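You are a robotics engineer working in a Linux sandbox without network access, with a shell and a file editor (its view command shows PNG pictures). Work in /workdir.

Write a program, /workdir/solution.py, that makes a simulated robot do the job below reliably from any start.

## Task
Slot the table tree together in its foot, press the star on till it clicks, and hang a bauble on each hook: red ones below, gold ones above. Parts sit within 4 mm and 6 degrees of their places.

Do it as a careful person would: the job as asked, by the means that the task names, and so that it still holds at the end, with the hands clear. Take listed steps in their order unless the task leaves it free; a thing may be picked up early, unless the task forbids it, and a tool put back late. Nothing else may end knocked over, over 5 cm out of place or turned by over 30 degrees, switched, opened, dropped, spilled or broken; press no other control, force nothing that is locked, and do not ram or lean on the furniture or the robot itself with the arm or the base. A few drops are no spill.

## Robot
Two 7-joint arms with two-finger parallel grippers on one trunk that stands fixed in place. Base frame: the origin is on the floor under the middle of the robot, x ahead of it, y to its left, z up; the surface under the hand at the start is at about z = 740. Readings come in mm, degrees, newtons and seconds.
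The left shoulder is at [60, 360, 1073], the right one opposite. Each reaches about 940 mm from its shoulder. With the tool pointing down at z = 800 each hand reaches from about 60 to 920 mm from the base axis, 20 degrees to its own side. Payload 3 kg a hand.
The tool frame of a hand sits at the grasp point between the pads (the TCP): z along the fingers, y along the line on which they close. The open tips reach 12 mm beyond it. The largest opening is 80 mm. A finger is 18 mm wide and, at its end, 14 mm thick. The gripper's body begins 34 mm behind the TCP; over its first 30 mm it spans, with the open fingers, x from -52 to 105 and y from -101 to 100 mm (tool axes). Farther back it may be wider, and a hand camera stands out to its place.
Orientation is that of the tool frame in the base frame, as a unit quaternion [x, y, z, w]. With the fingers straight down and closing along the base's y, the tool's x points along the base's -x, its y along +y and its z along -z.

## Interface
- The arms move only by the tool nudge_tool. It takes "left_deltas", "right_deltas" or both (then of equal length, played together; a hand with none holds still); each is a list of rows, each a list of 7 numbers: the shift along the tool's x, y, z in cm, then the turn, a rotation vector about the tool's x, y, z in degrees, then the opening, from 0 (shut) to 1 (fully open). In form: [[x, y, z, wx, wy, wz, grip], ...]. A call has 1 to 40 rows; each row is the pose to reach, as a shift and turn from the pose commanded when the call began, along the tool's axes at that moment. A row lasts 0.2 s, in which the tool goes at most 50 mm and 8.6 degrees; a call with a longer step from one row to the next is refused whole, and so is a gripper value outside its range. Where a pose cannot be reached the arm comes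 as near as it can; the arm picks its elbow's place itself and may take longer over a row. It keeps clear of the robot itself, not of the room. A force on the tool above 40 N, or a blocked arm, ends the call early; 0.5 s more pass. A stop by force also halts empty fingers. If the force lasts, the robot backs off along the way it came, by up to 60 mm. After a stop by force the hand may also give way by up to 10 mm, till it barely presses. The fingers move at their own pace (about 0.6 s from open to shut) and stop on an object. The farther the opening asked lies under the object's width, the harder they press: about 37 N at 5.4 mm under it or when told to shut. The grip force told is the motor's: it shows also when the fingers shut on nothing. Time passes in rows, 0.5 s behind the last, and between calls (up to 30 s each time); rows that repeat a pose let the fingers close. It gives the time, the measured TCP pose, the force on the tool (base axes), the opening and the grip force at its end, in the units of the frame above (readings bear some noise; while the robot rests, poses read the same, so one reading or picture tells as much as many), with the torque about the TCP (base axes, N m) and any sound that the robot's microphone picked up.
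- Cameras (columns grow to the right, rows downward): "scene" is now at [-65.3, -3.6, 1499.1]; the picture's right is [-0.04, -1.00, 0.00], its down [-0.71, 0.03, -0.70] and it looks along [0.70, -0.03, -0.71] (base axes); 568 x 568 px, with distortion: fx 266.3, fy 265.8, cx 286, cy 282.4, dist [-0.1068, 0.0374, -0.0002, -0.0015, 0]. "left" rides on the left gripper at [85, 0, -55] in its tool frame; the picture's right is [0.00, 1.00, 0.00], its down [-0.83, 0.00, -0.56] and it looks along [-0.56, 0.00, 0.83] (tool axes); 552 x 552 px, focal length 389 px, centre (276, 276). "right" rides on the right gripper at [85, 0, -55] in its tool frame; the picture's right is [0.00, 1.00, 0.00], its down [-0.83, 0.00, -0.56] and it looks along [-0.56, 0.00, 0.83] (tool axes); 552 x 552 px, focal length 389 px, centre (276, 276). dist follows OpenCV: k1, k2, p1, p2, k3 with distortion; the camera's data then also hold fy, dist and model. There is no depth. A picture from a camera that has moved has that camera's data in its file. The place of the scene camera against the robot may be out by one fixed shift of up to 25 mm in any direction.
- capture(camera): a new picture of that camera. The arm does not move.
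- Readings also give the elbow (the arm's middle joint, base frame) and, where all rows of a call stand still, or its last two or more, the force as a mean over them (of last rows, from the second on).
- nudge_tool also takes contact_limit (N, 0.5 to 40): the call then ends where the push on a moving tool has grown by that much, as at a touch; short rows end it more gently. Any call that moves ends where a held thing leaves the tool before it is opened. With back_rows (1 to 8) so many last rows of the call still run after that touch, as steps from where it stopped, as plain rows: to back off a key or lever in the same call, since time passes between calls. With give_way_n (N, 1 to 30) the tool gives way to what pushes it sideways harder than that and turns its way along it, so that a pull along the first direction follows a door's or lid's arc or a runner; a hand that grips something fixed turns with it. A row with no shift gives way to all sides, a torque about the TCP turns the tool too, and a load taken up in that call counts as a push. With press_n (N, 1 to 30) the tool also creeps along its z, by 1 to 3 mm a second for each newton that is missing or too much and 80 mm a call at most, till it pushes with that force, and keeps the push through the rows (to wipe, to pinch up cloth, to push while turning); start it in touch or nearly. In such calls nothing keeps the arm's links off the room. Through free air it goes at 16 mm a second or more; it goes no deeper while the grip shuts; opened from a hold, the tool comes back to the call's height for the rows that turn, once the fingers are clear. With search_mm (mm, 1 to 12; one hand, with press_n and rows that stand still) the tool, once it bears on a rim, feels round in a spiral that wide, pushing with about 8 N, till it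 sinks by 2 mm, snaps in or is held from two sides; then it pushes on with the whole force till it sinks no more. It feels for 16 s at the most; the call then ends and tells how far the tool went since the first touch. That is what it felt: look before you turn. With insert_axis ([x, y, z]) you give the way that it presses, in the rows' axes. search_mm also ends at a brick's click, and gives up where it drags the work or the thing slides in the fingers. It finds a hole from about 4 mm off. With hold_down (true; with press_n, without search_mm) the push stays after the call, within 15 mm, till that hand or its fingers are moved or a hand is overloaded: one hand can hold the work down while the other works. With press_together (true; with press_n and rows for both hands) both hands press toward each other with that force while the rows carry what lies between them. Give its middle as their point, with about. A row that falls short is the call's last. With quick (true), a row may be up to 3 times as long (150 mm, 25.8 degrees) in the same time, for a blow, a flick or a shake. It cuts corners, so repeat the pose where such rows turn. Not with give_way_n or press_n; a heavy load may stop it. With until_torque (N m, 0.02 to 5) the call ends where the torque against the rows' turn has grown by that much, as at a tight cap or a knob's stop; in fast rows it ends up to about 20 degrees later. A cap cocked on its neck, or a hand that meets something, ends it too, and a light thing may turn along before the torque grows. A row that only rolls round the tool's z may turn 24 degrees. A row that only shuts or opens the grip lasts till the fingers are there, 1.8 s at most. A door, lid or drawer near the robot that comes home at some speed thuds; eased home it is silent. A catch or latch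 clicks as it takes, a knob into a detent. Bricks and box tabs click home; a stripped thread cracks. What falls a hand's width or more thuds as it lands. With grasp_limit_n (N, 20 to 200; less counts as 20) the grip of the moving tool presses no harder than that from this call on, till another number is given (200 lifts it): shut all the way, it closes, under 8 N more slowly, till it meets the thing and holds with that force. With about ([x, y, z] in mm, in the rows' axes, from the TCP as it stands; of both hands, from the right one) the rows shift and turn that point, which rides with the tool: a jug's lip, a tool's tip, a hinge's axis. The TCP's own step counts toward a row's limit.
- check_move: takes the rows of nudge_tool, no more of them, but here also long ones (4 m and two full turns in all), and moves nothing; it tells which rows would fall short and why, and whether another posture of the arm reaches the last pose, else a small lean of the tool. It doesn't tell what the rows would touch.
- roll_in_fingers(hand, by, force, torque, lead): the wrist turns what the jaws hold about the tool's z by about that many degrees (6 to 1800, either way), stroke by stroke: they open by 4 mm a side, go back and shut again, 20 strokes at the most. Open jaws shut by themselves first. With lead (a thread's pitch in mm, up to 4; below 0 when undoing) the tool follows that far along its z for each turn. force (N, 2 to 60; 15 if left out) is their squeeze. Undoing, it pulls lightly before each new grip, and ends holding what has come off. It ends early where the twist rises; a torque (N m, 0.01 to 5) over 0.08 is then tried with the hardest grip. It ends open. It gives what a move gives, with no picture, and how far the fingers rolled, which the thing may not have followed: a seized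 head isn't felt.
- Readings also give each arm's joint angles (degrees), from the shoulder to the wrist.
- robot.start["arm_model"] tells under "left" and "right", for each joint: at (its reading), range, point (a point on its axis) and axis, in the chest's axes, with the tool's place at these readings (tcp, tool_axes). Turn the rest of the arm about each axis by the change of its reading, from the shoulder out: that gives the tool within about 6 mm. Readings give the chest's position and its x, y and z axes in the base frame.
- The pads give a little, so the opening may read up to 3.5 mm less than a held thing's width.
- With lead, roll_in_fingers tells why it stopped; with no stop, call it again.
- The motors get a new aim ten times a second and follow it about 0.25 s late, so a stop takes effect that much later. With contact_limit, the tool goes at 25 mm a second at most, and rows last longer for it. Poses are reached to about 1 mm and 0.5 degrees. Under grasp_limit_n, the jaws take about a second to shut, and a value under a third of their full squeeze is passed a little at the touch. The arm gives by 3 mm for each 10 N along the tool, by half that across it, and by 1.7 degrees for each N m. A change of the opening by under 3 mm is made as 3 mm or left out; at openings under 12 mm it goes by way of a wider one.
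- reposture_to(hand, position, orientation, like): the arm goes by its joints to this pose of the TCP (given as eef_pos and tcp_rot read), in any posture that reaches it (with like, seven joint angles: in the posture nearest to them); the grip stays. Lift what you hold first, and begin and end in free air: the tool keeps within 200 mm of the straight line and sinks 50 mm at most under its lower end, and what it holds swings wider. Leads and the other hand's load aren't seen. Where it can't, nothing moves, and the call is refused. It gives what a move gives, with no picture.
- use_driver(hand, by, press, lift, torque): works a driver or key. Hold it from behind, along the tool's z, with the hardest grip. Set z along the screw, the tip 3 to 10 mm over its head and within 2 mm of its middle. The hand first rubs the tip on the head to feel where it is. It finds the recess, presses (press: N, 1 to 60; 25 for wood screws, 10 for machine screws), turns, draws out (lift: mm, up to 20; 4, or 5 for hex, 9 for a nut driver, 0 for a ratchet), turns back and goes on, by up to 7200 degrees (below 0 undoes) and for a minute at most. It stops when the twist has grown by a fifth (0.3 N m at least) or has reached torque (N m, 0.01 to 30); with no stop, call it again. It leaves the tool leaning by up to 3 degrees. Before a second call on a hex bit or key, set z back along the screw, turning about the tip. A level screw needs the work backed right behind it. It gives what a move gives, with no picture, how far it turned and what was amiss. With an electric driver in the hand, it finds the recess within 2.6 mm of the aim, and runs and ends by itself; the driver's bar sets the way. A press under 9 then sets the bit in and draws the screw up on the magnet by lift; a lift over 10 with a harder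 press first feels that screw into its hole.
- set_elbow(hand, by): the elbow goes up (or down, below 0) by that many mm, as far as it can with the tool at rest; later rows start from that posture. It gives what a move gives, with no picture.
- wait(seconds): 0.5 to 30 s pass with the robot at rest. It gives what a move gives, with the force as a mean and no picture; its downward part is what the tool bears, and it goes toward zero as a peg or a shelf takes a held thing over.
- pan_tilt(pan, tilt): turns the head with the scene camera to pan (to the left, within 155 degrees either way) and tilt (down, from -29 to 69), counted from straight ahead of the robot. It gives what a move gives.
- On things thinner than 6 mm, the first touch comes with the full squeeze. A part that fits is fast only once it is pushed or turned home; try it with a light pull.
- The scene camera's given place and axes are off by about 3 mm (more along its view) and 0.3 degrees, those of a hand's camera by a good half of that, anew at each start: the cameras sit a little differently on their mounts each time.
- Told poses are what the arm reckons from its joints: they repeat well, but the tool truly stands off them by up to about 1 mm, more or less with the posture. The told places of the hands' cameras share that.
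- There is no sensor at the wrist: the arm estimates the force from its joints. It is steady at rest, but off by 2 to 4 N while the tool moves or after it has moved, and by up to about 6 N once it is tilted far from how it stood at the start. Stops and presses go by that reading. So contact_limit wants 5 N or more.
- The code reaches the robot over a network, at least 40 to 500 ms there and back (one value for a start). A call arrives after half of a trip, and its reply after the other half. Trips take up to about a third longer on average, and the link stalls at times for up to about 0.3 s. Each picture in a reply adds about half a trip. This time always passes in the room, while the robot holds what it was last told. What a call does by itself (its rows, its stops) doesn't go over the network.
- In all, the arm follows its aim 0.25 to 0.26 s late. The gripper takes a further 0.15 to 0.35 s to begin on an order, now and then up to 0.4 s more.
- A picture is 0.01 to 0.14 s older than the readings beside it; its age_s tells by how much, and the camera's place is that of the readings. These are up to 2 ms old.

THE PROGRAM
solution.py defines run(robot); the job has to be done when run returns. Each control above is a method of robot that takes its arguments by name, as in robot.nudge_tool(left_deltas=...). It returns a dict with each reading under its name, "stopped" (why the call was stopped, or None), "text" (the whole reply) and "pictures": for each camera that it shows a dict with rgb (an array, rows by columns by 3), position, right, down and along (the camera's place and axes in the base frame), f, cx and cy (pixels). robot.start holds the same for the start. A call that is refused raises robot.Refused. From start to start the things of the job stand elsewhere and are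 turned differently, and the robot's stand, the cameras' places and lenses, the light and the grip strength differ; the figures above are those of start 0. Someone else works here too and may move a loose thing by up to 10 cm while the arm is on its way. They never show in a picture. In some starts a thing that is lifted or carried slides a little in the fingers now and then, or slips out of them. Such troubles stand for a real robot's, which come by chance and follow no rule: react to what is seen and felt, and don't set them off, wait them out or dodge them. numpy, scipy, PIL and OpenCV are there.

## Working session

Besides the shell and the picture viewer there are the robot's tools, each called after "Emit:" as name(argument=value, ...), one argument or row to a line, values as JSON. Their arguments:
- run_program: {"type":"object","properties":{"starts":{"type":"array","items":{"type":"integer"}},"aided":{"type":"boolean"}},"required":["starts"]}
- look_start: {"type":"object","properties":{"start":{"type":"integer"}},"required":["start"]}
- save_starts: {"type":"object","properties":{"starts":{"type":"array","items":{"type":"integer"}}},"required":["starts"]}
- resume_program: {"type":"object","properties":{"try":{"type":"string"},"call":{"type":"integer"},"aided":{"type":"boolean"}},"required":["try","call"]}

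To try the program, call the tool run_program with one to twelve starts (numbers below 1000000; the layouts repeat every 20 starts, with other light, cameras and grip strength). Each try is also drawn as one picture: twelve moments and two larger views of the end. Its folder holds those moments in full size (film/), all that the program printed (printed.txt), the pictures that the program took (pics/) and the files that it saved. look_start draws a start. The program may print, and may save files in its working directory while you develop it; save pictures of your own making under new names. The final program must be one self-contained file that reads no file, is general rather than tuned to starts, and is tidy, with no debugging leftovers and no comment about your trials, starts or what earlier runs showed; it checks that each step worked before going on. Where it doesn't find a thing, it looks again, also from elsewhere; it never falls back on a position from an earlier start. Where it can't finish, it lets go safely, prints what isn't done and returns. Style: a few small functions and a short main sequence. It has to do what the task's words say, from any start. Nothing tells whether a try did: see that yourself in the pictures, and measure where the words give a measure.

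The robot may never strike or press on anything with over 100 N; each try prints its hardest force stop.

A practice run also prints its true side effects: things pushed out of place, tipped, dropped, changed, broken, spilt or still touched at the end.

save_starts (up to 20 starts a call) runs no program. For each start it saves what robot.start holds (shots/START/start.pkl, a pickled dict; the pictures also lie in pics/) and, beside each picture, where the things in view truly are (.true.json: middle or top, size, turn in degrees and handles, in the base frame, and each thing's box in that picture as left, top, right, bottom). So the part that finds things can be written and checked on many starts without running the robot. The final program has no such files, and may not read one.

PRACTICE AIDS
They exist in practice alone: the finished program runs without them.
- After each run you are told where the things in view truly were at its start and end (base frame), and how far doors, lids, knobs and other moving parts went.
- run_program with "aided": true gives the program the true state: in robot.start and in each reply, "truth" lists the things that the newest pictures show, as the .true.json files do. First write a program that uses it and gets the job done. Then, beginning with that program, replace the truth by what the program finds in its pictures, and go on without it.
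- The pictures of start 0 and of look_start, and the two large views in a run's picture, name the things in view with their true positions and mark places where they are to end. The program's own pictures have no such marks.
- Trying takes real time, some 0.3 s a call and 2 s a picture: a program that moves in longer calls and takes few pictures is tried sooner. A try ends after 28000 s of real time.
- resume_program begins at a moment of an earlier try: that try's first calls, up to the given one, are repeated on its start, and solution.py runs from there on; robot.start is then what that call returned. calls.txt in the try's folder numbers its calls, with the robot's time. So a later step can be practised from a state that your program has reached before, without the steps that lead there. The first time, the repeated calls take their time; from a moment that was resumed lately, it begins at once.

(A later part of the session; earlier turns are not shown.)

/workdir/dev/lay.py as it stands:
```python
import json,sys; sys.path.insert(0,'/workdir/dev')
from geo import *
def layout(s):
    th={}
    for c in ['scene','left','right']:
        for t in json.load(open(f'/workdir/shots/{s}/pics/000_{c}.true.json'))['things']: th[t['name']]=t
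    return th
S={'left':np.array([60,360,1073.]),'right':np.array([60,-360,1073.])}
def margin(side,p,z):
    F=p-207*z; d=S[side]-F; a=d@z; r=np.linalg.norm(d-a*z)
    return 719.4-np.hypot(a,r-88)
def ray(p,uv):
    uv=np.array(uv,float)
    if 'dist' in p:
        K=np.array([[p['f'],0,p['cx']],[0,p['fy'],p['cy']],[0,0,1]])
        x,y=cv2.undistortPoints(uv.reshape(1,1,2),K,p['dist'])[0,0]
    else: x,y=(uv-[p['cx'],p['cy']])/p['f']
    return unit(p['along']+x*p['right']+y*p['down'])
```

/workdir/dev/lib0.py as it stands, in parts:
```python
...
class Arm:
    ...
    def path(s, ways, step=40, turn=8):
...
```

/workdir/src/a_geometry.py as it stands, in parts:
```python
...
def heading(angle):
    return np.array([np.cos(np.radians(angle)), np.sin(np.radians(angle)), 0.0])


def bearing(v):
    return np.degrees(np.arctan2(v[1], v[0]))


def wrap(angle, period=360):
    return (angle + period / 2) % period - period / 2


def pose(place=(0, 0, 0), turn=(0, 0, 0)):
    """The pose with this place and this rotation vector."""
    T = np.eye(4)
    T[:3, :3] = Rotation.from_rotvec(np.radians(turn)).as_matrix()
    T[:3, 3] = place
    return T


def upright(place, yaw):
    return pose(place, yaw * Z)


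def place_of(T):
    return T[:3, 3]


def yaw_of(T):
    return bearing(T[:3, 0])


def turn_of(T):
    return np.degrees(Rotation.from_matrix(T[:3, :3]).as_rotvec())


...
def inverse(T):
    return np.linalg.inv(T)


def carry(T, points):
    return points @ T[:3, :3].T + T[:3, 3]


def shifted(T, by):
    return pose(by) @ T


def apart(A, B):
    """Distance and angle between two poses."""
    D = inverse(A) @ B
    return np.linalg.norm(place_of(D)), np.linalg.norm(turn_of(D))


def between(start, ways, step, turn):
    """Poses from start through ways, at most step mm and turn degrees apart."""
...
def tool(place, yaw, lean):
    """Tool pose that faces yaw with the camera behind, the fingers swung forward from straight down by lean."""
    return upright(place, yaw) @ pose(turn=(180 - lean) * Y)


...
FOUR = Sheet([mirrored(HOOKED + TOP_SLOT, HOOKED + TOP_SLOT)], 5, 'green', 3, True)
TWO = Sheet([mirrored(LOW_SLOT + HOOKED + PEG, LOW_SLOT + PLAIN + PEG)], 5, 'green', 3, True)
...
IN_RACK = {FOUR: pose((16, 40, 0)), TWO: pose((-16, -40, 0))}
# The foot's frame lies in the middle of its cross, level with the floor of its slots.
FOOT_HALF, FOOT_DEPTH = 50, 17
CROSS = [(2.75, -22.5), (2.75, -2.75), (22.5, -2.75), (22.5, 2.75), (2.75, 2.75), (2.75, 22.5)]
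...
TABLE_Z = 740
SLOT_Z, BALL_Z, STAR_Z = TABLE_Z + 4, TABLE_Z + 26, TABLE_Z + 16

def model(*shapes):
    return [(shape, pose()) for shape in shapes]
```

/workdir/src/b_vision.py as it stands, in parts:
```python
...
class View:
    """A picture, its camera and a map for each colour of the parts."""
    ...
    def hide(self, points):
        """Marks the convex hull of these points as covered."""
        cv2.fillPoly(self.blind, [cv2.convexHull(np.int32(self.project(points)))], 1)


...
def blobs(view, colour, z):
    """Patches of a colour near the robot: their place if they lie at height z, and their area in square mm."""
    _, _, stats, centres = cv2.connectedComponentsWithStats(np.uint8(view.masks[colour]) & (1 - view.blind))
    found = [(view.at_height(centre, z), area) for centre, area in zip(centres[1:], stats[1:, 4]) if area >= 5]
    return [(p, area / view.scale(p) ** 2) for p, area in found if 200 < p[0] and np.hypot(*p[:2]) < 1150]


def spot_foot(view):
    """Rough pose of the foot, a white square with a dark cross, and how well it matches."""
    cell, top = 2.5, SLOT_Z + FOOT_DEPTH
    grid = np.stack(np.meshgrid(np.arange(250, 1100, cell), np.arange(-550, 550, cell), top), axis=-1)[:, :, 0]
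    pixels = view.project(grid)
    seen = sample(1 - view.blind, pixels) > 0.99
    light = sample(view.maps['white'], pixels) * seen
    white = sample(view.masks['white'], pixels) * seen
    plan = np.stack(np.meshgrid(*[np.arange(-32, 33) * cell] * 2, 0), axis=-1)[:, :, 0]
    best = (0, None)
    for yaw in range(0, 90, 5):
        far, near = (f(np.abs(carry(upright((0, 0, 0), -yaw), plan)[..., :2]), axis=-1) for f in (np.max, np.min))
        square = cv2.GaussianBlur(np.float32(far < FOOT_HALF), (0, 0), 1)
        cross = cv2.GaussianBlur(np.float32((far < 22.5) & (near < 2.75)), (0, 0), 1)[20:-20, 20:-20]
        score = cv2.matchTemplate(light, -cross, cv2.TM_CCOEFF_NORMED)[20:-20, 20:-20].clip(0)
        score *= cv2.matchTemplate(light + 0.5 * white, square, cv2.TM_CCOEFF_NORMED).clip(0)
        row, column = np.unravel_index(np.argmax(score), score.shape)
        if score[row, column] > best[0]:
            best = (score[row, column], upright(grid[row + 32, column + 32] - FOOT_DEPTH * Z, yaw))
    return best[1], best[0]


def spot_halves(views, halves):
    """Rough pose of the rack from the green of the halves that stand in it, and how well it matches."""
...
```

```bash
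cd /workdir; cat > dev/t3.py <<'E'
import sys; sys.path.insert(0,'/workdir/dev')
from lay import layout, margin
exec(open('/workdir/src/a_geometry.py').read())
def m(T): return margin('left',place_of(T),T[:3,2])
def face(lean,side=1): return upright((0,0,0),0 if side>0 else 180)@tool((17,0,182-lean/5),180,lean)
TR=tool((0,-6.5,52),90,50)
for s in range(20):
    th=layout(s); f4=th['four-hook tree half']
    rack=upright(f4['centre'][:2]+[744],f4['yaw'])@inverse(IN_RACK[FOUR])
    o=f'{s:2d} yaw {f4["yaw"]:.0f} four '
    o+=' '.join(f'{m(rack@IN_RACK[FOUR]@face(l)):5.0f}' for l in (0,15,30,45,55))
    o+=' | two '+' '.join(f'{m(rack@IN_RACK[TWO]@face(l)):5.0f}' for l in (0,15,30,45,55))
    o+=f' | trunk {m(rack@IN_RACK[TWO]@TR):5.0f}'
    r2=shifted(rack,35*heading(150))@pose(turn=-20*Z)
    o+=' | eased four %.0f two %.0f'%tuple(max(m(r2@IN_RACK[h]@face(l)) for l in (0,15,30,45)) for h in (FOUR,TWO))
    ft=th['tree foot']; F=upright(ft['centre'][:2]+[744],ft['yaw'])
    o+=' | foot '+' '.join(f'{m(F@face(l)):5.0f}' for l in (0,30,45))
    print(o)
E
python dev/t3.py
```

```text
 0 yaw -131 four    20    45    64    78    83 | two    72   101   124   140   146 | trunk   150 | eased four 165 two 196 | foot    32    96   116
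 1 yaw -153 four   -83   -45   -14     7    16 | two   -54   -13    20    44    53 | trunk     2 | eased four 81 two 83 | foot    83   127   140
 2 yaw -149 four    64   101   130   151   159 | two    95   136   169   191   200 | trunk   147 | eased four 226 two 230 | foot    71   103   111
 3 yaw -116 four    10    22    31    35    35 | two    77    93   105   112   113 | trunk   166 | eased four 129 two 183 | foot    29    46    48
 4 yaw -167 four   -14    31    68    92   101 | two    -6    42    80   105   114 | trunk    16 | eased four 154 two 132 | foot    63   105   117
 5 yaw -164 four   -21    23    59    84    93 | two   -11    37    74    99   108 | trunk    15 | eased four 147 two 127 | foot    87   132   145
 6 yaw -165 four     8    53    88   113   122 | two    20    67   105   130   139 | trunk    46 | eased four 177 two 158 | foot    60   112   128
 7 yaw -146 four  -100   -69   -43   -25   -17 | two   -59   -24     5    25    34 | trunk    13 | eased four 56 two 73 | foot    91    71    58
 8 yaw -146 four   -52   -20     6    24    32 | two   -11    24    53    73    82 | trunk    58 | eased four 105 two 121 | foot    47    55    54
 9 yaw -127 four   -93   -76   -63   -54   -52 | two   -30   -10     6    17    21 | trunk    61 | eased four 38 two 84 | foot    62   116   132
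10 yaw -138 four    11    40    64    81    87 | two    56    89   116   135   143 | trunk   127 | eased four 164 two 185 | foot    34    26    18
11 yaw -105 four  -119  -123  -129  -136  -143 | two   -38   -40   -45   -52   -57 | trunk    63 | eased four -39 two 34 | foot    54   113   131
12 yaw -111 four   -24   -21   -21   -24   -27 | two    52    58    60    59    56 | trunk   146 | eased four 73 two 140 | foot    61   121   140
13 yaw -161 four     5    47    81   105   114 | two    22    67   104   128   137 | trunk    56 | eased four 172 two 159 | foot    84    62    48
14 yaw -100 four   -10   -16   -24   -34   -42 | two    71    67    61    51    44 | trunk   166 | eased four 62 two 139 | foot    49    74    79
15 yaw -105 four   -16   -14   -16   -20   -25 | two    62    66    66    63    59 | trunk   156 | eased four 76 two 145 | foot    41    62    66
16 yaw -115 four   -79   -75   -73   -74   -77 | two    -4     3     7     7     5 | trunk    92 | eased four 22 two 87 | foot   102   125   129
17 yaw -135 four    -1    22    40    53    57 | two    53    81   102   117   123 | trunk   134 | eased four 141 two 177 | foot    38    22    11
18 yaw -115 four   -87   -82   -80   -81   -84 | two   -12    -4    -0     0    -2 | trunk    86 | eased four 15 two 80 | foot   111   152   164
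19 yaw -125 four    -2    16    29    37    39 | two    60    82    98   109   112 | trunk   147 | eased four 129 two 175 | foot    57   130   153
```

```bash
cd /workdir; python dev/mont.py pics/m.png 3 552 runs/007_start2/pics/007_left.png runs/007_start2/pics/014_right.png runs/007_start2/pics/000_left.png; cat dev/mont.py
```

```text
import sys, glob
from PIL import Image, ImageDraw
def mont(files, out, cols=3, size=552):
    rows=(len(files)+cols-1)//cols
    W=Image.new('RGB',(cols*size,rows*size))
    for i,f in enumerate(files):
        im=Image.open(f).convert('RGB').resize((size,size),Image.LANCZOS)
        ImageDraw.Draw(im).text((4,4),f[-32:],fill=(255,0,255))
        W.paste(im,((i%cols)*size,(i//cols)*size))
    W.save(out)
if __name__=='__main__':
    mont(sys.argv[4:],sys.argv[1],int(sys.argv[2]),int(sys.argv[3]))
```

View /workdir/pics/m.png

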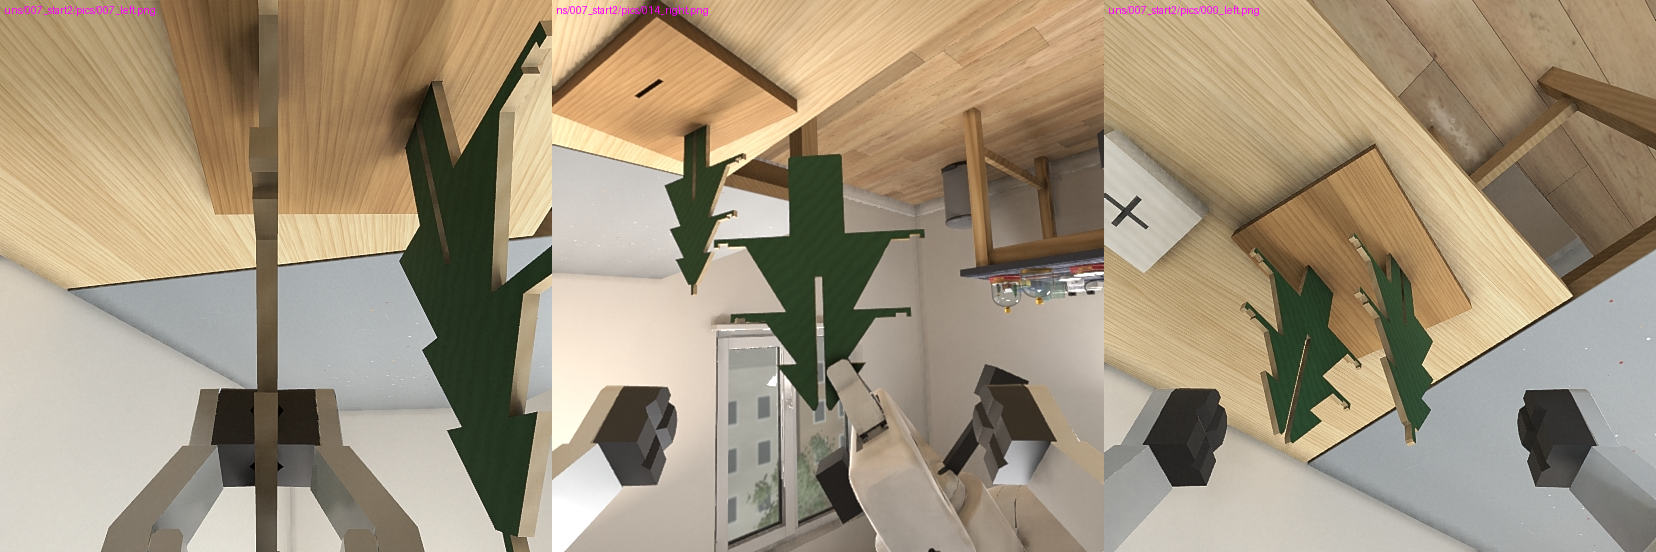

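```bash
cd /workdir; cat > src/c_arm.py <<'E'
# ---------------------------------------------------------------- the arms

CAMERA_TILT = 34.3
CAMERA = pose((85, 0, -55), -CAMERA_TILT * Y) @ pose(turn=90 * Z)
FINGER = np.array([(x, y, z) for x in (-11, 11) for y, z in ((-2, 14), (17, 14), (-2, -34), (32, -15), (32, -34))])


class Trouble(Exception):
    """A step did not work."""


def require(condition, message):
    if not condition:
        raise Trouble(message)


class Arm:
    def __init__(self, robot, side):
        self.robot, self.side = robot, side
        sign = 1 if side == 'left' else -1
        self.shoulder = np.array([60, 360 * sign, 1073])
        self.rest = tool((430, 370 * sign, 1120), 0, 15)
        self.mount, self.opening = pose(), 80
        self.read(robot.start)

    def read(self, reply):
        turn = Rotation.from_quat(reply[self.side + '_tcp_rot']).as_rotvec()
        self.pose = pose(reply[self.side + '_eef_pos'], np.degrees(turn))
        self.width = reply[self.side + '_gripper_width']
        self.reply = reply

    def rows(self, poses):
        steps = [inverse(self.pose) @ T for T in poses]
        return {self.side + '_deltas': [[*(place_of(D) / 10).tolist(), *turn_of(D).tolist(), self.opening / 80]
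                                        for D in steps]}

    def push(self, *ways, step=40, turn=8, stay=0, **options):
        """Goes through these poses, or as far as it gets. Tells whether it was stopped."""
        poses = between(self.pose, ways, step, turn) + [ways[-1]] * stay
        for first in range(0, len(poses), 40):
            self.read(self.robot.nudge_tool(**self.rows(poses[first:first + 40]), **options))
            if self.reply['stopped']:
                return True
        return False

    def move(self, *ways, **options):
        """Goes through these poses in free air."""
        stopped = self.push(*ways, **options)
        far, angle = apart(self.pose, ways[-1])
        require(not stopped and far < 6 and angle < 3, f'the {self.side} hand did not get where it should')

    def jaws(self, opening):
        self.opening = opening
        self.push(self.pose, stay=3)

    def slack(self, T):
        """By how many mm this tool pose lies within the arm's stretch."""
        x, y, z = carry(inverse(T), self.shoulder) + 207 * Z
        return 719 - np.hypot(z, np.hypot(x, y) - 88)

    def can_reach(self, *ways):
        return (min(self.slack(T) for T in ways) > 8
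                and 'every row is in reach' in self.robot.check_move(**self.rows(ways))['text'])

    def look(self):
        view = View(self.robot.capture(camera=self.side)['pictures'][self.side], self.mount)
        for side in (1, -1):
            view.hide(carry(self.pose, (FINGER + self.width / 2 * Y) * (1, side, 1)))
        return view

    def look_at(self, target, distance, yaw, dip):
        """A view of the target from this distance, facing yaw and looking down by dip."""
        T = tool((0, 0, 0), yaw, 90 - CAMERA_TILT - dip)
        self.move(shifted(T, target - carry(T @ CAMERA, distance * Z)), stay=1)
        return self.look()

    def facing(self, point):
        return bearing(point - self.shoulder)

    def park(self):
        self.move(shifted(self.pose, max(0, self.rest[2, 3] - 60 - self.pose[2, 3]) * Z), self.rest)


E
cat > src/d_find.py <<'E'
# ---------------------------------------------------------------- finding things

SWEEP = [np.array([x, y, TABLE_Z]) for x, y in ((720, 30), (820, 230), (520, -160), (600, 200), (660, -220))]


def seek(arm, spot, near, name):
    """Looks for a thing where it is expected, then all over the table. Gives its rough pose and the view."""
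    for target, distance in [(p, 360) for p in near] + [(p, 480) for p in SWEEP]:
        view = arm.look_at(target, distance, arm.facing(target), 55)
        found = spot(view)
        if found is not None:
            return found, view
    raise Trouble(f'the {name} is nowhere to be seen')


def sharpen_foot(view):
    foot, score = spot_foot(view)
    if score > 0.3:
        foot, share, _ = fit([view], FOOT_MODEL, foot, (8, 8, 0, 0, 0, 5), 8)
        if share > 0.6:
            return foot


def calibrate(arm, near):
    """Works out how the hand camera sits on its mount from views all round the foot. Gives the foot's pose."""
    foot, view = seek(arm, sharpen_foot, near, 'foot')
    ahead = arm.facing(place_of(foot))
    views = [view] + [arm.look_at(place_of(foot), distance, ahead + turn, dip)
                      for distance, turn, dip in ((320, -40, 60), (380, 0, 38), (320, 40, 60))]
    foot, share, mount = fit(views, FOOT_MODEL, foot, (5, 5, 1, 0, 0, 3), 8, mount_spread=(2, 2, 2, 0.3, 0.3, 0.3))
    require(share > 0.8, 'the views of the foot do not agree')
    arm.mount = mount
    return foot


def find_halves(arm, halves, near):
    """Poses of the halves that stand in the rack."""
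    def spot(view):
        rack, score = spot_halves([view], halves)
        return rack if score > 0.4 else None

    rack, view = seek(arm, spot, near, 'rack')
    views = [view, arm.look_at(place_of(rack) + 100 * Z, 330, wrap(yaw_of(rack) + 90, 180).clip(-50, 20), 35)]
    rack, _ = spot_halves(views, halves)
    poses = {half: rack @ IN_RACK[half] for half in halves}
    for half in halves * 2:
        covers = [(other, poses[other]) for other in halves if other is not half]
        poses[half], share, _ = fit(views, model(half), poses[half], (5, 5, 0.3, 3, 1, 3), 6, covers, SLOT_Z + 16)
        require(share > 0.4, 'a tree half does not show clearly')
    return poses


E
cat > build.py <<'E'
import sys,glob
src=''.join(open(f).read() for f in sorted(glob.glob('/workdir/src/*.py')))
for f in sys.argv[1:]: src+='\n'+open(f).read()
open('/workdir/solution.py','w').write(src.rstrip()+'\n')
E
cat > dev/log.py <<'E'
np.set_printoptions(precision=1, suppress=True, linewidth=200)
def show(T):
    return f'{place_of(T)} yaw {yaw_of(T):.1f} tilt {turn_of(inverse(upright((0,0,0),yaw_of(T)))@T)[:2]}'
class Spy:
    def __init__(s, robot):
        s.r, s.start, s.Refused, s.n, s.truth, s.verbose = robot, robot.start, robot.Refused, 0, {}, True
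        s.note(robot.start)
    def note(s, r):
        for t in r.get('truth') or []: s.truth[t['name']] = t
    def __getattr__(s, name):
        f = getattr(s.r, name)
        def call(**kw):
            r = f(**kw); s.n += 1; s.note(r)
            if name == 'nudge_tool':
                d = 'left' if 'left_deltas' in kw else 'right'
                o = {k: v for k, v in kw.items() if 'deltas' not in k}
                extra = [l for l in r['text'].split('\n') if not l.startswith(('left_', 'right_', 'time_s', 'chest', 'head'))]
                if s.verbose or o or r['stopped']:
                    print(f"  #{s.n} t={r['time_s']} {d[0]} {len(kw[d+'_deltas'])} {o or ''} p={r[d+'_eef_pos']} F={r[d+'_force']} w={r[d+'_gripper_width']} q={[round(q) for q in r[d+'_joint angles']]} {' | '.join(extra)[:330]}")
            elif name == 'check_move' and 'every row is in reach' not in r['text']:
                print(f'  #{s.n} check', r['text'][:300].replace('\n', ' '))
            elif name == 'capture' and s.verbose: print(f'  #{s.n} capture', kw)
            return r
        return call
_fit, _count = fit, [0]
def fit(views, shapes, guess, spread, reach, covers=(), floor=TABLE_Z, **kw):
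    T, share, mount = _fit(views, shapes, guess, spread, reach, covers, floor, **kw)
    _count[0] += 1
    print(f'  fit{_count[0]} {shapes[0][0].colour} n={len(views)} share={share:.2f} {show(T)}' + (f' mount {place_of(mount)} {turn_of(mount).round(2).tolist()}' if kw else ''))
    return T, share, mount
def lit(T): return f'pose({place_of(T).round(2).tolist()}, {turn_of(T).round(3).tolist()})'
E
cat > dev/ex6.py <<'E'
def face_grasp(lean):
    return tool((17 + lean / 13, 0, 181 - lean / 5), 180, lean)
def run(robot):
    robot = Spy(robot)
    L, R = Arm(robot, 'left'), Arm(robot, 'right')
    scene = View(robot.start['pictures']['scene'])
    foot, _ = spot_foot(scene)
    print({k: (v['centre'], v['yaw']) for k, v in robot.truth.items()})
    L.park()
    footR = calibrate(R, [place_of(foot)]); R.park()
    foot = calibrate(L, [place_of(footR)])
    green = max(blobs(scene, 'green', SLOT_Z + 105), key=lambda b: b[1])[0]
    poses = find_halves(L, (FOUR, TWO), [green])
    g = face_grasp(30); G = poses[FOUR] @ g
    L.opening = 32
    L.move(shifted(G, 70 * Z)); L.move(G, step=15); L.jaws(0)
    g = inverse(poses[FOUR]) @ L.pose
    L.move(shifted(L.pose, 30 * Z), step=6)
    foot = foot @ pose(turn=90 * round((-135 - yaw_of(foot)) / 90) * Z)
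    show_at = upright(place_of(foot) + 45 * Z, 160)
    L.move(shifted(L.pose, 30*Z), shifted(show_at, 30*Z) @ g, show_at @ g, step=25)
    v = R.look_at(place_of(foot) + 100 * Z, 330, 45, 25)
    H, share, _ = fit([v], model(FOUR), L.pose @ inverse(g), (4, 1.5, 4, 0.5, 3, 0.5), 8)
    F2, share, _ = fit([v], FOOT_MODEL, foot, (5, 5, 1, 0, 0, 3), 6, [(FOUR, H)])
    print('held change', show(g @ inverse(L.pose) @ H))
    R.park()
    L.move(shifted(foot, 25 * Z) @ g, step=20, stay=1); L.look()
    print('STATE', lit(L.mount), lit(R.mount), lit(foot), lit(g), lit(poses[TWO]))
    L.push(shifted(foot, -2 * Z) @ g, step=1.5, contact_limit=5)
    print('half', show(inverse(foot) @ L.pose @ inverse(g)))
    L.look()
E
python build.py dev/log.py dev/ex6.py
```

```text
(no output)
```

Emit:
run_program(
  starts=[2],
  aided=true,
)

```text
start 2: the program ran to its end; ended at 50 s after 34 calls; force stops 0; side effects: tree lower is still touched; picture: runs/008_start2/film.png
truly, at the start (base frame, mm): tree foot middle [706.0, 0.0, 750.0], turned -141.0 degrees; four-hook tree half middle [789.0, 175.0, 844.0], turned -149.0 degrees; two-hook tree half middle [766.0, 255.0, 850.0], turned -149.0 degrees; hanging bauble middle [485.0, -49.0, 776.0], turned -129.0 degrees; hanging bauble middle [493.0, -134.0, 776.0], turned -129.0 degrees; hanging bauble middle [447.0, -96.0, 776.0], turned -129.0 degrees; hanging bauble middle [531.0, -87.0, 776.0], turned -129.0 degrees; hanging bauble middle [408.0, -142.0, 776.0], turned -129.0 degrees; hanging bauble middle [455.0, -180.0, 776.0], turned -129.0 degrees; tree star middle [539.0, -172.0, 785.0], turned 141.0 degrees; bauble board middle [493.0, -134.0, 751.0], turned -129.0 degrees; tree board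 middle [782.0, 218.0, 748.0], turned -149.0 degrees
truly, at the end (base frame, mm): tree foot middle [706.0, -1.0, 750.0], turned -141.0 degrees; four-hook tree half middle [707.0, -1.0, 846.0], turned -141.0 degrees; two-hook tree half middle [766.0, 255.0, 850.0], turned -149.0 degrees; hanging bauble middle [485.0, -49.0, 776.0], turned -129.0 degrees; hanging bauble middle [493.0, -134.0, 776.0], turned -129.0 degrees; hanging bauble middle [447.0, -96.0, 776.0], turned -129.0 degrees; hanging bauble middle [531.0, -87.0, 776.0], turned -129.0 degrees; hanging bauble middle [408.0, -142.0, 776.0], turned -129.0 degrees; hanging bauble middle [455.0, -180.0, 776.0], turned -129.0 degrees; tree star middle [539.0, -172.0, 785.0], turned 141.0 degrees; bauble board middle [493.0, -134.0, 751.0], turned -129.0 degrees; tree board middle [782.0, 218.0, 748.0], turned -149.0 degrees

  fit6 green n=2 share=0.72 [775.3 260.2 743.5] yaw -148.8 tilt [0.1 0. ]
  fit7 green n=2 share=0.83 [789.7 175.3 743.4] yaw -148.7 tilt [0.1 0. ]
  fit8 green n=2 share=0.73 [775.3 260.1 743.4] yaw -148.7 tilt [0. 0.]
  #23 t=30.2 l 11  p=[774.3, 165.9, 988.3] F=[2.0, 0.8, -0.3] w=32.0 q=[37, 32, -22, 95, -20, 37, 66] left joints allow a turn about the tool's z of: [290.0, -90.0]
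  #24 t=31.7 l 5  p=[772.4, 164.6, 918.1] F=[0.3, 1.0, -1.2] w=32.0 q=[37, 38, -22, 97, -20, 30, 68] left joints allow a turn about the tool's z of: [300.0, -90.0]
  #25 t=33.7 l 4  p=[772.4, 164.6, 918.2] F=[0.4, 0.6, -1.4] w=5.0 q=[37, 38, -22, 97, -20, 30, 68] left joints allow a turn about the tool's z of: [300.0, -90.0]
  #26 t=35.2 l 5  p=[772.1, 164.8, 947.9] F=[0.0, 0.3, -2.6] w=5.0 q=[37, 35, -22, 97, -20, 32, 66] left joints allow a turn about the tool's z of: [290.0, -90.0]
  #27 t=38.2 l 12  p=[688.3, 6.0, 963.1] F=[1.8, 0.3, -1.4] w=5.0 q=[29, 27, 0, 109, -17, 15, 24] left joints allow a turn about the tool's z of: [260.0, -140.0]
  #28 t=40.5 r 9  p=[566.4, -140.4, 979.2] F=[0.3, 2.1, -2.2] w=79.9 q=[35, 1, -9, 140, 47, 13, -62] right joints allow a turn about the tool's z of: [180.0, -140.0]
  #29 capture {'camera': 'right'}
  fit9 green n=1 share=0.56 [708.9   0.7 786.6] yaw 160.5 tilt [0.1 0.3]
  fit10 white n=1 share=1.00 [706.    0.  742.7] yaw -140.9 tilt [0. 0.]
held change [-0.  -1.4 -1.8] yaw 0.2 tilt [ 0.2 -0. ]
  #30 t=43.2 r 10  p=[429.2, -370.4, 1120.9] F=[0.4, 2.3, -0.5] w=79.9 q=[0, -44, -2, 155, -1, 54, -1] right joints allow a turn about the tool's z of: [170.0, -260.0]
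  #31 t=45.6 l 9  p=[691.2, -13.6, 943.3] F=[2.0, 0.8, -0.7] w=5.0 q=[55, 40, -24, 88, -18, 49, 87] left joints allow a turn about the tool's z of: [310.0, -60.0]
  #32 capture {'camera': 'left'}
STATE pose([1.93, -1.45, -0.46], [0.077, -0.103, -0.086]) pose([0.88, -1.45, 2.26], [0.029, 0.047, 0.075]) pose([706.73, -0.27, 743.45], [-0.0, -0.0, -140.71]) pose([20.26, 0.4, 174.78], [173.932, -0.592, -46.307]) pose([775.31, 260.14, 743.43], [0.051, -0.053, -148.743])
  #33 t=49.8 l 19 {'contact_limit': 5} p=[691.3, -13.7, 922.0] F=[1.2, 0.4, 0.6] w=5.0 q=[55, 41, -24, 88, -18, 47, 88] left joints allow a turn about the tool's z of: [310.0, -60.0] | stopped in row 18 (left hand): the force on the tool changed by as much as was asked; the commanded pose now lies on the row's line, as far along as the tool got
half [0.8 0.5 3.7] yaw -0.2 tilt [ 0.1 -0.2]
  #34 capture {'camera': 'left'}
```

```bash
cd /workdir; sed -i "s/if not l.startswith(('left_', 'right_', 'time_s', 'chest', 'head'))/if not l.startswith(('left', 'right', 'time_s', 'chest', 'head'))/" dev/log.py
cat > dev/ex7.py <<'E'
def run(robot):
    robot = Spy(robot); robot.verbose=False
    L, R = Arm(robot, 'left'), Arm(robot, 'right')
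    L.mount, R.mount, foot, g, two = pose([1.93, -1.45, -0.46], [0.077, -0.103, -0.086]), pose([0.88, -1.45, 2.26], [0.029, 0.047, 0.075]), pose([706.73, -0.27, 743.45], [-0.0, -0.0, -140.71]), pose([20.26, 0.4, 174.78], [173.932, -0.592, -46.307]), pose([775.31, 260.14, 743.43], [0.051, -0.053, -148.743])
    L.opening = 0
    def half(): print('half', show(inverse(foot) @ L.pose @ inverse(g)))
    for dx, dy, dyaw in ((0, 0, 0), (0, 1.5, 0), (0, -2.5, 0), (2, 2, 1.5), (-3, -1, -2)):
        print('offset', dx, dy, dyaw)
        A = foot @ pose((dx, dy, 0), dyaw * Z)
        L.move(shifted(L.pose, (966 - 20 - L.pose[2, 3]) * Z), step=5)
        L.move(shifted(A, 23 * Z) @ g, stay=1)
        L.push(shifted(A, -2 * Z) @ g, step=1.5, contact_limit=5); half()
        L.push(L.pose, press_n=10, **({'search_mm': 5} if (inverse(foot) @ L.pose @ inverse(g))[2, 3] > 12 else {}), insert_axis=(-L.pose[2, :3]).tolist(), stay=4); half()
        v = L.look()
    print({k: (v['centre'], v['yaw']) for k, v in robot.truth.items() if 'tree' in k})
E
python build.py dev/log.py dev/ex7.py
```

```text
(no output)
```

Emit:
resume_program(
  try="008_start2",
  call=32,
  aided=true,
)

```text
start 2: the program crashed; ended at 54 s after 6 calls; force stops 0; side effects: tree lower is still touched; picture: runs/009_start2/film.png
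truly, at the start (base frame, mm): tree foot middle [706.0, 0.0, 750.0], turned -141.0 degrees; four-hook tree half middle [789.0, 175.0, 844.0], turned -149.0 degrees; two-hook tree half middle [766.0, 255.0, 850.0], turned -149.0 degrees; hanging bauble middle [485.0, -49.0, 776.0], turned -129.0 degrees; hanging bauble middle [493.0, -134.0, 776.0], turned -129.0 degrees; hanging bauble middle [447.0, -96.0, 776.0], turned -129.0 degrees; hanging bauble middle [531.0, -87.0, 776.0], turned -129.0 degrees; hanging bauble middle [408.0, -142.0, 776.0], turned -129.0 degrees; hanging bauble middle [455.0, -180.0, 776.0], turned -129.0 degrees; tree star middle [539.0, -172.0, 785.0], turned 141.0 degrees; bauble board middle [493.0, -134.0, 751.0], turned -129.0 degrees; tree board middle [782.0, 218.0, 748.0], turned -149.0 degrees
truly, at the end (base frame, mm): tree foot middle [706.0, 0.0, 750.0], turned -141.0 degrees; four-hook tree half middle [707.0, -1.0, 863.0], turned -141.0 degrees; two-hook tree half middle [766.0, 255.0, 850.0], turned -149.0 degrees; hanging bauble middle [485.0, -49.0, 776.0], turned -129.0 degrees; hanging bauble middle [493.0, -134.0, 776.0], turned -129.0 degrees; hanging bauble middle [447.0, -96.0, 776.0], turned -129.0 degrees; hanging bauble middle [531.0, -87.0, 776.0], turned -129.0 degrees; hanging bauble middle [408.0, -142.0, 776.0], turned -129.0 degrees; hanging bauble middle [455.0, -180.0, 776.0], turned -129.0 degrees; tree star middle [539.0, -172.0, 785.0], turned 141.0 degrees; bauble board middle [493.0, -134.0, 751.0], turned -129.0 degrees; tree board middle [782.0, 218.0, 748.0], turned -149.0 degrees
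offset 0 0 0
  #3 t=51.1 l 17 {'contact_limit': 5} p=[691.2, -13.6, 921.9] F=[0.2, 0.7, -0.3] w=5.0 q=[55, 41, -24, 88, -18, 47, 88] stopped in row 16 (left hand): the force on the tool changed by as much as was asked; the commanded pose now lies on the row's line, as far along as the tool got
half [0.7 0.1 3.6] yaw -0.1 tilt [-0.  -0.2]
  #4 t=52.6 l 5 {'press_n': 10, 'insert_axis': [0.4946663974038796, -0.0021414389429972036, 0.8690803009611487]} p=[691.2, -14.6, 921.9] F=[-0.7, 0.9, 9.6] w=5.0 q=[55, 42, -24, 88, -18, 47, 88] 
half [0.7 1.1 3.7] yaw 0.0 tilt [0.1 0.1]
offset 0 1.5 0
Traceback (most recent call last):
  File "solution.py", line 578, in run
    L.move(shifted(L.pose, (966 - 20 - L.pose[2, 3]) * Z), step=5)
    ~~~~~~^^^^^^^^^^^^^^^^^^^^^^^^^^^^^^^^^^^^^^^^^^^^^^^^^^^^^^^^
  File "solution.py", line 450, in move
    require(not stopped and far < 6 and angle < 3, f'the {self.side} hand did not get where it should')
    ~~~~~~~^^^^^^^^^^^^^^^^^^^^^^^^^^^^^^^^^^^^^^^^^^^^^^^^^^^^^^^^^^^^^^^^^^^^^^^^^^^^^^^^^^^^^^^^^^^^
  File "solution.py", line 414, in require
    raise Trouble(message)
<run_path>.Trouble: the left hand did not get where it should
```

```bash
cd /workdir; python - <<'E'
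import re
s=open('src/c_arm.py').read()
s=s.replace('''        stopped = self.push(*ways, **options)
        far, angle''','''        stopped = self.push(*ways, **options)
        if not stopped and apart(self.pose, ways[-1])[0] > within:
            stopped = self.push(ways[-1], stay=1)
        far, angle''').replace("def move(self, *ways, **options):","def move(self, *ways, within=3.0, **options):").replace("far < 6 and angle < 3","far < 4 and angle < 2")
open('src/c_arm.py','w').write(s)
s=open('src/a_geometry.py').read()
s=s.replace("FOOT_HALF, FOOT_DEPTH = 50, 17","FOOT_HALF, FOOT_DEPTH = 50, 15").replace("SLOT_Z, BALL_Z, STAR_Z = TABLE_Z + 4,","RACK_Z, FOOT_Z, BALL_Z, STAR_Z = TABLE_Z + 4, TABLE_Z + 6,")
open('src/a_geometry.py','w').write(s)
E
sed -i 's/SLOT_Z + FOOT_DEPTH/FOOT_Z + FOOT_DEPTH/; s/SLOT_Z/RACK_Z/g' src/b_vision.py src/d_find.py dev/ex6.py
sed -i 's/743.45\]/745.45]/; s/23 \* Z/21 * Z/; s/(0, 0, 0), (0, 1.5/(0, 1.5/; s/> 12 else/> 10 else/' dev/ex7.py
python build.py dev/log.py dev/ex7.py
```

```text
(no output)
```

Emit:
resume_program(
  try="008_start2",
  call=32,
  aided=true,
)

```text
start 2: the program ran to its end; ended at 133 s after 23 calls; force stops 0; side effects: tree lower is still touched; picture: runs/010_start2/film.png
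truly, at the start (base frame, mm): tree foot middle [706.0, 0.0, 750.0], turned -141.0 degrees; four-hook tree half middle [789.0, 175.0, 844.0], turned -149.0 degrees; two-hook tree half middle [766.0, 255.0, 850.0], turned -149.0 degrees; hanging bauble middle [485.0, -49.0, 776.0], turned -129.0 degrees; hanging bauble middle [493.0, -134.0, 776.0], turned -129.0 degrees; hanging bauble middle [447.0, -96.0, 776.0], turned -129.0 degrees; hanging bauble middle [531.0, -87.0, 776.0], turned -129.0 degrees; hanging bauble middle [408.0, -142.0, 776.0], turned -129.0 degrees; hanging bauble middle [455.0, -180.0, 776.0], turned -129.0 degrees; tree star middle [539.0, -172.0, 785.0], turned 141.0 degrees; bauble board middle [493.0, -134.0, 751.0], turned -129.0 degrees; tree board middle [782.0, 218.0, 748.0], turned -149.0 degrees
truly, at the end (base frame, mm): tree foot middle [704.0, 5.0, 750.0], turned -141.0 degrees; four-hook tree half middle [712.0, 5.0, 862.0], turned -142.0 degrees; two-hook tree half middle [766.0, 255.0, 850.0], turned -149.0 degrees; hanging bauble middle [485.0, -49.0, 776.0], turned -129.0 degrees; hanging bauble middle [493.0, -134.0, 776.0], turned -129.0 degrees; hanging bauble middle [447.0, -96.0, 776.0], turned -129.0 degrees; hanging bauble middle [531.0, -87.0, 776.0], turned -129.0 degrees; hanging bauble middle [408.0, -142.0, 776.0], turned -129.0 degrees; hanging bauble middle [455.0, -180.0, 776.0], turned -129.0 degrees; tree star middle [539.0, -172.0, 785.0], turned 141.0 degrees; bauble board middle [493.0, -134.0, 751.0], turned -129.0 degrees; tree board middle [782.0, 218.0, 748.0], turned -149.0 degrees
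insert_axis': [0.49355049693876074, 0.001506117477162977, 0.8697158378353517]} p=[690.8, -10.2, 936.0] F=[0.9, -1.3, 6.8] w=5.0 q=[54, 39, -24, 90, -18, 47, 88] the left tool went since the first touch: [-1.4, 4.9, -0.8]
half [ 0.2 -0.2 15.6] yaw -0.0 tilt [ 0.9 -0.6]
offset 0 -2.5 0
  #9 t=71.3 l 16 {'contact_limit': 5} p=[689.7, -12.3, 935.4] F=[0.8, 0.4, -0.4] w=5.0 q=[55, 40, -24, 89, -19, 48, 88] stopped in row 7 (left hand): the force on the tool changed by as much as was asked; the commanded pose now lies on the row's line, as far along as the tool got
half [ 0.6 -1.9 15.2] yaw 0.3 tilt [ 0. -0.]
  #10 t=88.5 l 5 {'press_n': 10, 'search_mm': 5, 'insert_axis': [0.496788308042716, -0.0016962528595546589, 0.8678700938033825]} p=[683.6, -11.3, 932.3] F=[1.8, -2.5, 6.4] w=5.0 q=[56, 40, -25, 90, -19, 48, 91] the left tool went since the first touch: [-5.9, 0.6, -3.0]
half [ 3.8 -4.3 12.2] yaw 2.9 tilt [1.1 0.2]
offset 2 2 1.5
  #15 t=93.6 l 16 {'contact_limit': 5} p=[691.8, -16.7, 935.5] F=[1.6, 1.6, -0.1] w=5.0 q=[55, 41, -24, 86, -18, 50, 88] stopped in row 7 (left hand): the force on the tool changed by as much as was asked; the commanded pose now lies on the row's line, as far along as the tool got
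half [ 1.1  1.6 15.3] yaw 1.4 tilt [-0.2  0.2]
  #16 t=110.8 l 5 {'press_n': 10, 'search_mm': 5, 'insert_axis': [0.5001255124257301, -0.0062006138607722805, 0.865930727141987]} p=[690.1, -12.1, 935.1] F=[-1.0, -2.0, 7.7] w=5.0 q=[55, 40, -24, 88, -18, 49, 89] the left tool went since the first touch: [-1.9, 4.9, -0.5]
half [ 0.9 -1.  14.8] yaw 1.9 tilt [ 0.5 -0.3]
offset -3 -1 -2
  #21 t=116.1 l 16 {'contact_limit': 5} p=[692.4, -10.3, 934.9] F=[1.6, 1.1, 0.3] w=5.0 q=[54, 40, -24, 90, -20, 46, 87] stopped in row 8 (left hand): the force on the tool changed by as much as was asked; the commanded pose now lies on the row's line, as far along as the tool got
half [-3.9 -0.4 14.8] yaw -1.9 tilt [0.2 0.4]
  #22 t=133.3 l 5 {'press_n': 10, 'search_mm': 5, 'insert_axis': [0.5027566860520389, 0.0015992682196981078, 0.8644264902067342]} p=[687.5, -13.1, 933.7] F=[2.3, 0.2, 7.6] w=5.0 q=[55, 39, -24, 90, -20, 47, 89] the left tool went since the first touch: [-4.9, -2.1, -1.1]
half [ 0.6 -0.6 13.7] yaw -0.3 tilt [0.6 0.7]
{'tree foot': ([704.0, 5.0, 750.0], -141.0), 'four-hook tree half': ([712.0, 5.0, 862.0], -142.0), 'two-hook tree half': ([766.0, 255.0, 850.0], -149.0), 'tree star': ([539.0, -172.0, 785.0], 141.0), 'tree board': ([782.0, 218.0, 748.0], -149.0)}
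```

```bash
cd /workdir; cat > dev/ex7.py <<'E'
def run(robot):
    robot = Spy(robot); robot.verbose=False
    L, R = Arm(robot, 'left'), Arm(robot, 'right')
    L.mount, R.mount, foot, g, two = pose([1.93, -1.45, -0.46], [0.077, -0.103, -0.086]), pose([0.88, -1.45, 2.26], [0.029, 0.047, 0.075]), pose([706.73, -0.27, 745.45], [-0.0, -0.0, -140.71]), pose([20.26, 0.4, 174.78], [173.932, -0.592, -46.307]), pose([775.31, 260.14, 743.43], [0.051, -0.053, -148.743])
    L.opening = 0
    def half(): 
        D=inverse(foot) @ L.pose @ inverse(g); return f'{place_of(D).round(2).tolist()} {turn_of(D).round(2).tolist()}'
    for dy in (1.5, 1.2, -1.2, 0.9, -0.9, 0.6, -0.6, 0.3, -0.3, 0):
        L.move(shifted(L.pose, (939.5 - L.pose[2, 3]) * Z), step=3)
        A = foot @ pose((0, dy, 0))
        s=''
        for k in range(3):
            L.push(shifted(A, 19 * Z) @ g, stay=1); s+=' '+half()
        v = L.look()
        F,sh,_=_fit([v],FOOT_MODEL,foot,(3,3,1,0,0,2),4,[(FOUR,L.pose@inverse(g))])
        robot.r.nudge_tool
        L.read(robot.r.nudge_tool(**L.rows(between(L.pose,[shifted(A, 12 * Z) @ g],1,1)), contact_limit=5))
        print(dy,'set',s,'\n    foot',place_of(inverse(foot)@F).round(2).tolist(),round(yaw_of(F)-yaw_of(foot),2),round(sh,2),'end',half(),bool(L.reply['stopped']),L.reply['left_force'])
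E
python build.py dev/log.py dev/ex7.py
```

```text
(no output)
```

Emit:
resume_program(
  try="008_start2",
  call=32,
)

```text
start 2: the program ran to its end; ended at 105 s after 60 calls; force stops 0; side effects: tree lower is still touched; picture: runs/011_start2/film.png
truly, at the start (base frame, mm): tree foot middle [706.0, 0.0, 750.0], turned -141.0 degrees; four-hook tree half middle [789.0, 175.0, 844.0], turned -149.0 degrees; two-hook tree half middle [766.0, 255.0, 850.0], turned -149.0 degrees; hanging bauble middle [485.0, -49.0, 776.0], turned -129.0 degrees; hanging bauble middle [493.0, -134.0, 776.0], turned -129.0 degrees; hanging bauble middle [447.0, -96.0, 776.0], turned -129.0 degrees; hanging bauble middle [531.0, -87.0, 776.0], turned -129.0 degrees; hanging bauble middle [408.0, -142.0, 776.0], turned -129.0 degrees; hanging bauble middle [455.0, -180.0, 776.0], turned -129.0 degrees; tree star middle [539.0, -172.0, 785.0], turned 141.0 degrees; bauble board middle [493.0, -134.0, 751.0], turned -129.0 degrees; tree board middle [782.0, 218.0, 748.0], turned -149.0 degrees
truly, at the end (base frame, mm): tree foot middle [706.0, 0.0, 750.0], turned -141.0 degrees; four-hook tree half middle [707.0, 0.0, 854.0], turned -141.0 degrees; two-hook tree half middle [766.0, 255.0, 850.0], turned -149.0 degrees; hanging bauble middle [485.0, -49.0, 776.0], turned -129.0 degrees; hanging bauble middle [493.0, -134.0, 776.0], turned -129.0 degrees; hanging bauble middle [447.0, -96.0, 776.0], turned -129.0 degrees; hanging bauble middle [531.0, -87.0, 776.0], turned -129.0 degrees; hanging bauble middle [408.0, -142.0, 776.0], turned -129.0 degrees; hanging bauble middle [455.0, -180.0, 776.0], turned -129.0 degrees; tree star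 middle [539.0, -172.0, 785.0], turned 141.0 degrees; bauble board middle [493.0, -134.0, 751.0], turned -129.0 degrees; tree board middle [782.0, 218.0, 748.0], turned -149.0 degrees
1.5 set  [0.8, 1.62, 19.05] [0.15, -0.35, -0.16] [0.06, 1.38, 19.0] [-0.19, 0.07, 0.35] [-0.78, 0.61, 18.92] [-0.18, 0.12, -0.18] 
    foot [-0.53, 0.19, 0.04] 0.0 1.0 end [-0.08, 1.84, 16.68] [0.17, 0.03, -0.12] True [0.6, 0.8, -1.7]
1.2 set  [0.08, 1.66, 19.25] [0.15, -0.05, 0.37] [-0.07, 1.88, 19.07] [0.16, 0.0, -0.16] [-0.07, 1.88, 19.07] [0.16, 0.0, -0.16] 
    foot [-0.28, -0.09, 0.15] 0.03 1.0 end [0.04, -0.58, 12.07] [-0.37, -0.01, 0.24] False [2.1, 1.9, -1.5]
-1.2 set  [0.4, -0.7, 19.47] [0.16, 0.0, -0.16] [0.33, -0.78, 19.37] [0.16, 0.0, -0.16] [-0.42, -1.25, 17.75] [-0.19, -0.08, 0.08] 
    foot [-0.44, -0.61, 0.47] 0.08 1.0 end [0.17, -1.48, 12.85] [-0.19, -0.08, 0.08] False [2.0, 1.7, -0.9]
0.9 set  [-1.07, 0.59, 19.25] [0.06, 0.22, 0.17] [-0.5, 1.46, 18.99] [0.07, 0.33, 0.05] [1.89, 1.85, 18.6] [0.15, -0.5, -0.42] 
    foot [-0.47, -1.16, 0.2] -0.21 1.0 end [0.57, 0.66, 17.67] [-0.03, -0.28, 0.0] True [0.6, 2.5, -0.1]
-0.9 set  [-0.07, -0.85, 19.49] [0.09, 0.06, 0.01] [-0.32, -1.19, 19.1] [-0.01, 0.1, 0.04] [-0.32, -1.19, 19.1] [-0.01, 0.1, 0.04] 
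    foot [-0.32, -1.31, 0.46] -0.2 1.0 end [-0.49, -0.93, 11.7] [-0.01, 0.1, 0.04] False [2.1, -0.1, -2.6]
0.6 set  [-0.53, 0.92, 19.6] [-0.01, 0.1, 0.04] [1.4, -0.8, 18.27] [-0.3, -0.3, -0.04] [-0.47, 1.0, 19.3] [-0.01, 0.1, 0.04] 
    foot [-0.45, -1.29, 0.23] -0.23 1.0 end [-0.14, 1.24, 17.9] [-0.01, 0.1, 0.04] True [0.5, 1.1, -1.3]
-0.6 set  [-0.51, -1.43, 19.4] [-0.01, 0.1, 0.04] [0.34, -0.7, 19.1] [-0.01, 0.1, 0.04] [-0.65, -0.02, 18.8] [-0.01, 0.1, 0.04] 
    foot [-0.71, -1.02, 0.24] -0.19 1.0 end [0.14, -0.79, 12.5] [-0.01, 0.1, 0.04] False [1.1, 1.9, -0.4]
0.3 set  [-0.42, -0.21, 18.8] [-0.01, 0.1, 0.04] [2.17, 0.33, 18.56] [-0.04, -0.63, 0.0] [-0.39, 0.33, 18.99] [-0.03, 0.07, -0.45] 
    foot [-0.51, -1.18, 0.2] -0.25 1.0 end [0.1, 0.24, 17.92] [-0.11, 0.13, 0.06] True [1.4, 1.5, -0.7]
-0.3 set  [-0.68, -0.55, 18.82] [-0.11, 0.13, 0.06] [0.04, 0.16, 19.62] [-0.11, 0.13, 0.06] [0.71, 0.1, 19.19] [0.25, -0.24, 0.08] 
    foot [-0.51, -1.17, 0.18] -0.2 1.0 end [1.05, -0.44, 11.75] [0.18, -0.36, -0.05] False [0.4, 1.0, -0.2]
0 set  [-0.29, 0.08, 18.47] [-0.05, -0.01, 0.05] [-0.21, 0.02, 19.47] [-0.05, -0.01, 0.05] [-0.13, 0.14, 19.36] [-0.06, -0.03, -0.44] 
    foot [-0.27, -0.5, 0.26] -0.21 1.0 end [-0.84, -0.04, 11.28] [0.18, 0.29, 0.02] False [1.5, 0.1, -1.1]
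```

```bash
cd /workdir; cat runs/011*/printed.txt; ls runs/011*/pics
```

```text
1.5 set  [0.8, 1.62, 19.05] [0.15, -0.35, -0.16] [0.06, 1.38, 19.0] [-0.19, 0.07, 0.35] [-0.78, 0.61, 18.92] [-0.18, 0.12, -0.18] 
    foot [-0.53, 0.19, 0.04] 0.0 1.0 end [-0.08, 1.84, 16.68] [0.17, 0.03, -0.12] True [0.6, 0.8, -1.7]
1.2 set  [0.08, 1.66, 19.25] [0.15, -0.05, 0.37] [-0.07, 1.88, 19.07] [0.16, 0.0, -0.16] [-0.07, 1.88, 19.07] [0.16, 0.0, -0.16] 
    foot [-0.28, -0.09, 0.15] 0.03 1.0 end [0.04, -0.58, 12.07] [-0.37, -0.01, 0.24] False [2.1, 1.9, -1.5]
-1.2 set  [0.4, -0.7, 19.47] [0.16, 0.0, -0.16] [0.33, -0.78, 19.37] [0.16, 0.0, -0.16] [-0.42, -1.25, 17.75] [-0.19, -0.08, 0.08] 
    foot [-0.44, -0.61, 0.47] 0.08 1.0 end [0.17, -1.48, 12.85] [-0.19, -0.08, 0.08] False [2.0, 1.7, -0.9]
0.9 set  [-1.07, 0.59, 19.25] [0.06, 0.22, 0.17] [-0.5, 1.46, 18.99] [0.07, 0.33, 0.05] [1.89, 1.85, 18.6] [0.15, -0.5, -0.42] 
    foot [-0.47, -1.16, 0.2] -0.21 1.0 end [0.57, 0.66, 17.67] [-0.03, -0.28, 0.0] True [0.6, 2.5, -0.1]
-0.9 set  [-0.07, -0.85, 19.49] [0.09, 0.06, 0.01] [-0.32, -1.19, 19.1] [-0.01, 0.1, 0.04] [-0.32, -1.19, 19.1] [-0.01, 0.1, 0.04] 
    foot [-0.32, -1.31, 0.46] -0.2 1.0 end [-0.49, -0.93, 11.7] [-0.01, 0.1, 0.04] False [2.1, -0.1, -2.6]
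0.6 set  [-0.53, 0.92, 19.6] [-0.01, 0.1, 0.04] [1.4, -0.8, 18.27] [-0.3, -0.3, -0.04] [-0.47, 1.0, 19.3] [-0.01, 0.1, 0.04] 
    foot [-0.45, -1.29, 0.23] -0.23 1.0 end [-0.14, 1.24, 17.9] [-0.01, 0.1, 0.04] True [0.5, 1.1, -1.3]
-0.6 set  [-0.51, -1.43, 19.4] [-0.01, 0.1, 0.04] [0.34, -0.7, 19.1] [-0.01, 0.1, 0.04] [-0.65, -0.02, 18.8] [-0.01, 0.1, 0.04] 
    foot [-0.71, -1.02, 0.24] -0.19 1.0 end [0.14, -0.79, 12.5] [-0.01, 0.1, 0.04] False [1.1, 1.9, -0.4]
0.3 set  [-0.42, -0.21, 18.8] [-0.01, 0.1, 0.04] [2.17, 0.33, 18.56] [-0.04, -0.63, 0.0] [-0.39, 0.33, 18.99] [-0.03, 0.07, -0.45] 
    foot [-0.51, -1.18, 0.2] -0.25 1.0 end [0.1, 0.24, 17.92] [-0.11, 0.13, 0.06] True [1.4, 1.5, -0.7]
-0.3 set  [-0.68, -0.55, 18.82] [-0.11, 0.13, 0.06] [0.04, 0.16, 19.62] [-0.11, 0.13, 0.06] [0.71, 0.1, 19.19] [0.25, -0.24, 0.08] 
    foot [-0.51, -1.17, 0.18] -0.2 1.0 end [1.05, -0.44, 11.75] [0.18, -0.36, -0.05] False [0.4, 1.0, -0.2]
0 set  [-0.29, 0.08, 18.47] [-0.05, -0.01, 0.05] [-0.21, 0.02, 19.47] [-0.05, -0.01, 0.05] [-0.13, 0.14, 19.36] [-0.06, -0.03, -0.44] 
    foot [-0.27, -0.5, 0.26] -0.21 1.0 end [-0.84, -0.04, 11.28] [0.18, 0.29, 0.02] False [1.5, 0.1, -1.1]
041_left.json
041_left.png
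046_left.json
046_left.png
053_left.json
053_left.png
060_left.json
060_left.png
067_left.json
067_left.png
074_left.json
074_left.png
081_left.json
081_left.png
088_left.json
088_left.png
095_left.json
095_left.png
102_left.json
102_left.png
109_left.json
109_left.png
```

```bash
cd /workdir; cat > dev/ex7.py <<'E'
def run(robot):
    L = Arm(robot, 'left'); L.opening = 0
    L.move(shifted(L.pose, 30*Z))
    T0 = L.pose; C = pose()
    def go(p, w=(0,0,0), n=1):
        nonlocal C
        p, w = np.array(p, float), np.array(w, float)
        L.read(robot.nudge_tool(left_deltas=[[*(p/10*(k+1)/n).tolist(), *(w*(k+1)/n).tolist(), 0] for k in range(n)]))
        C = C @ pose(p, w); E = inverse(C) @ inverse(T0) @ L.pose
        print(p, w, 'err', place_of(E).round(2).tolist(), turn_of(E).round(2).tolist())
    go((0,0,0)); go((0,0,0))
    for d in (0.1,0.1,0.1,0.2,0.2,0.3,0.3,0.5,-0.5,0.5,1,-1,1,1,2,-2,5,-5,20,-20): go((0,d,0))
    for d in (0.1,0.1,0.2,0.3,-0.3,0.5,-0.5,1,-1,3,-3): go((0,0,0),(d,0,0))
    go((0,0,5),n=5); go((0,0,5),n=5); go((0,0,-10),n=5)
E
python build.py dev/log.py dev/ex7.py
```

```text
(no output)
```

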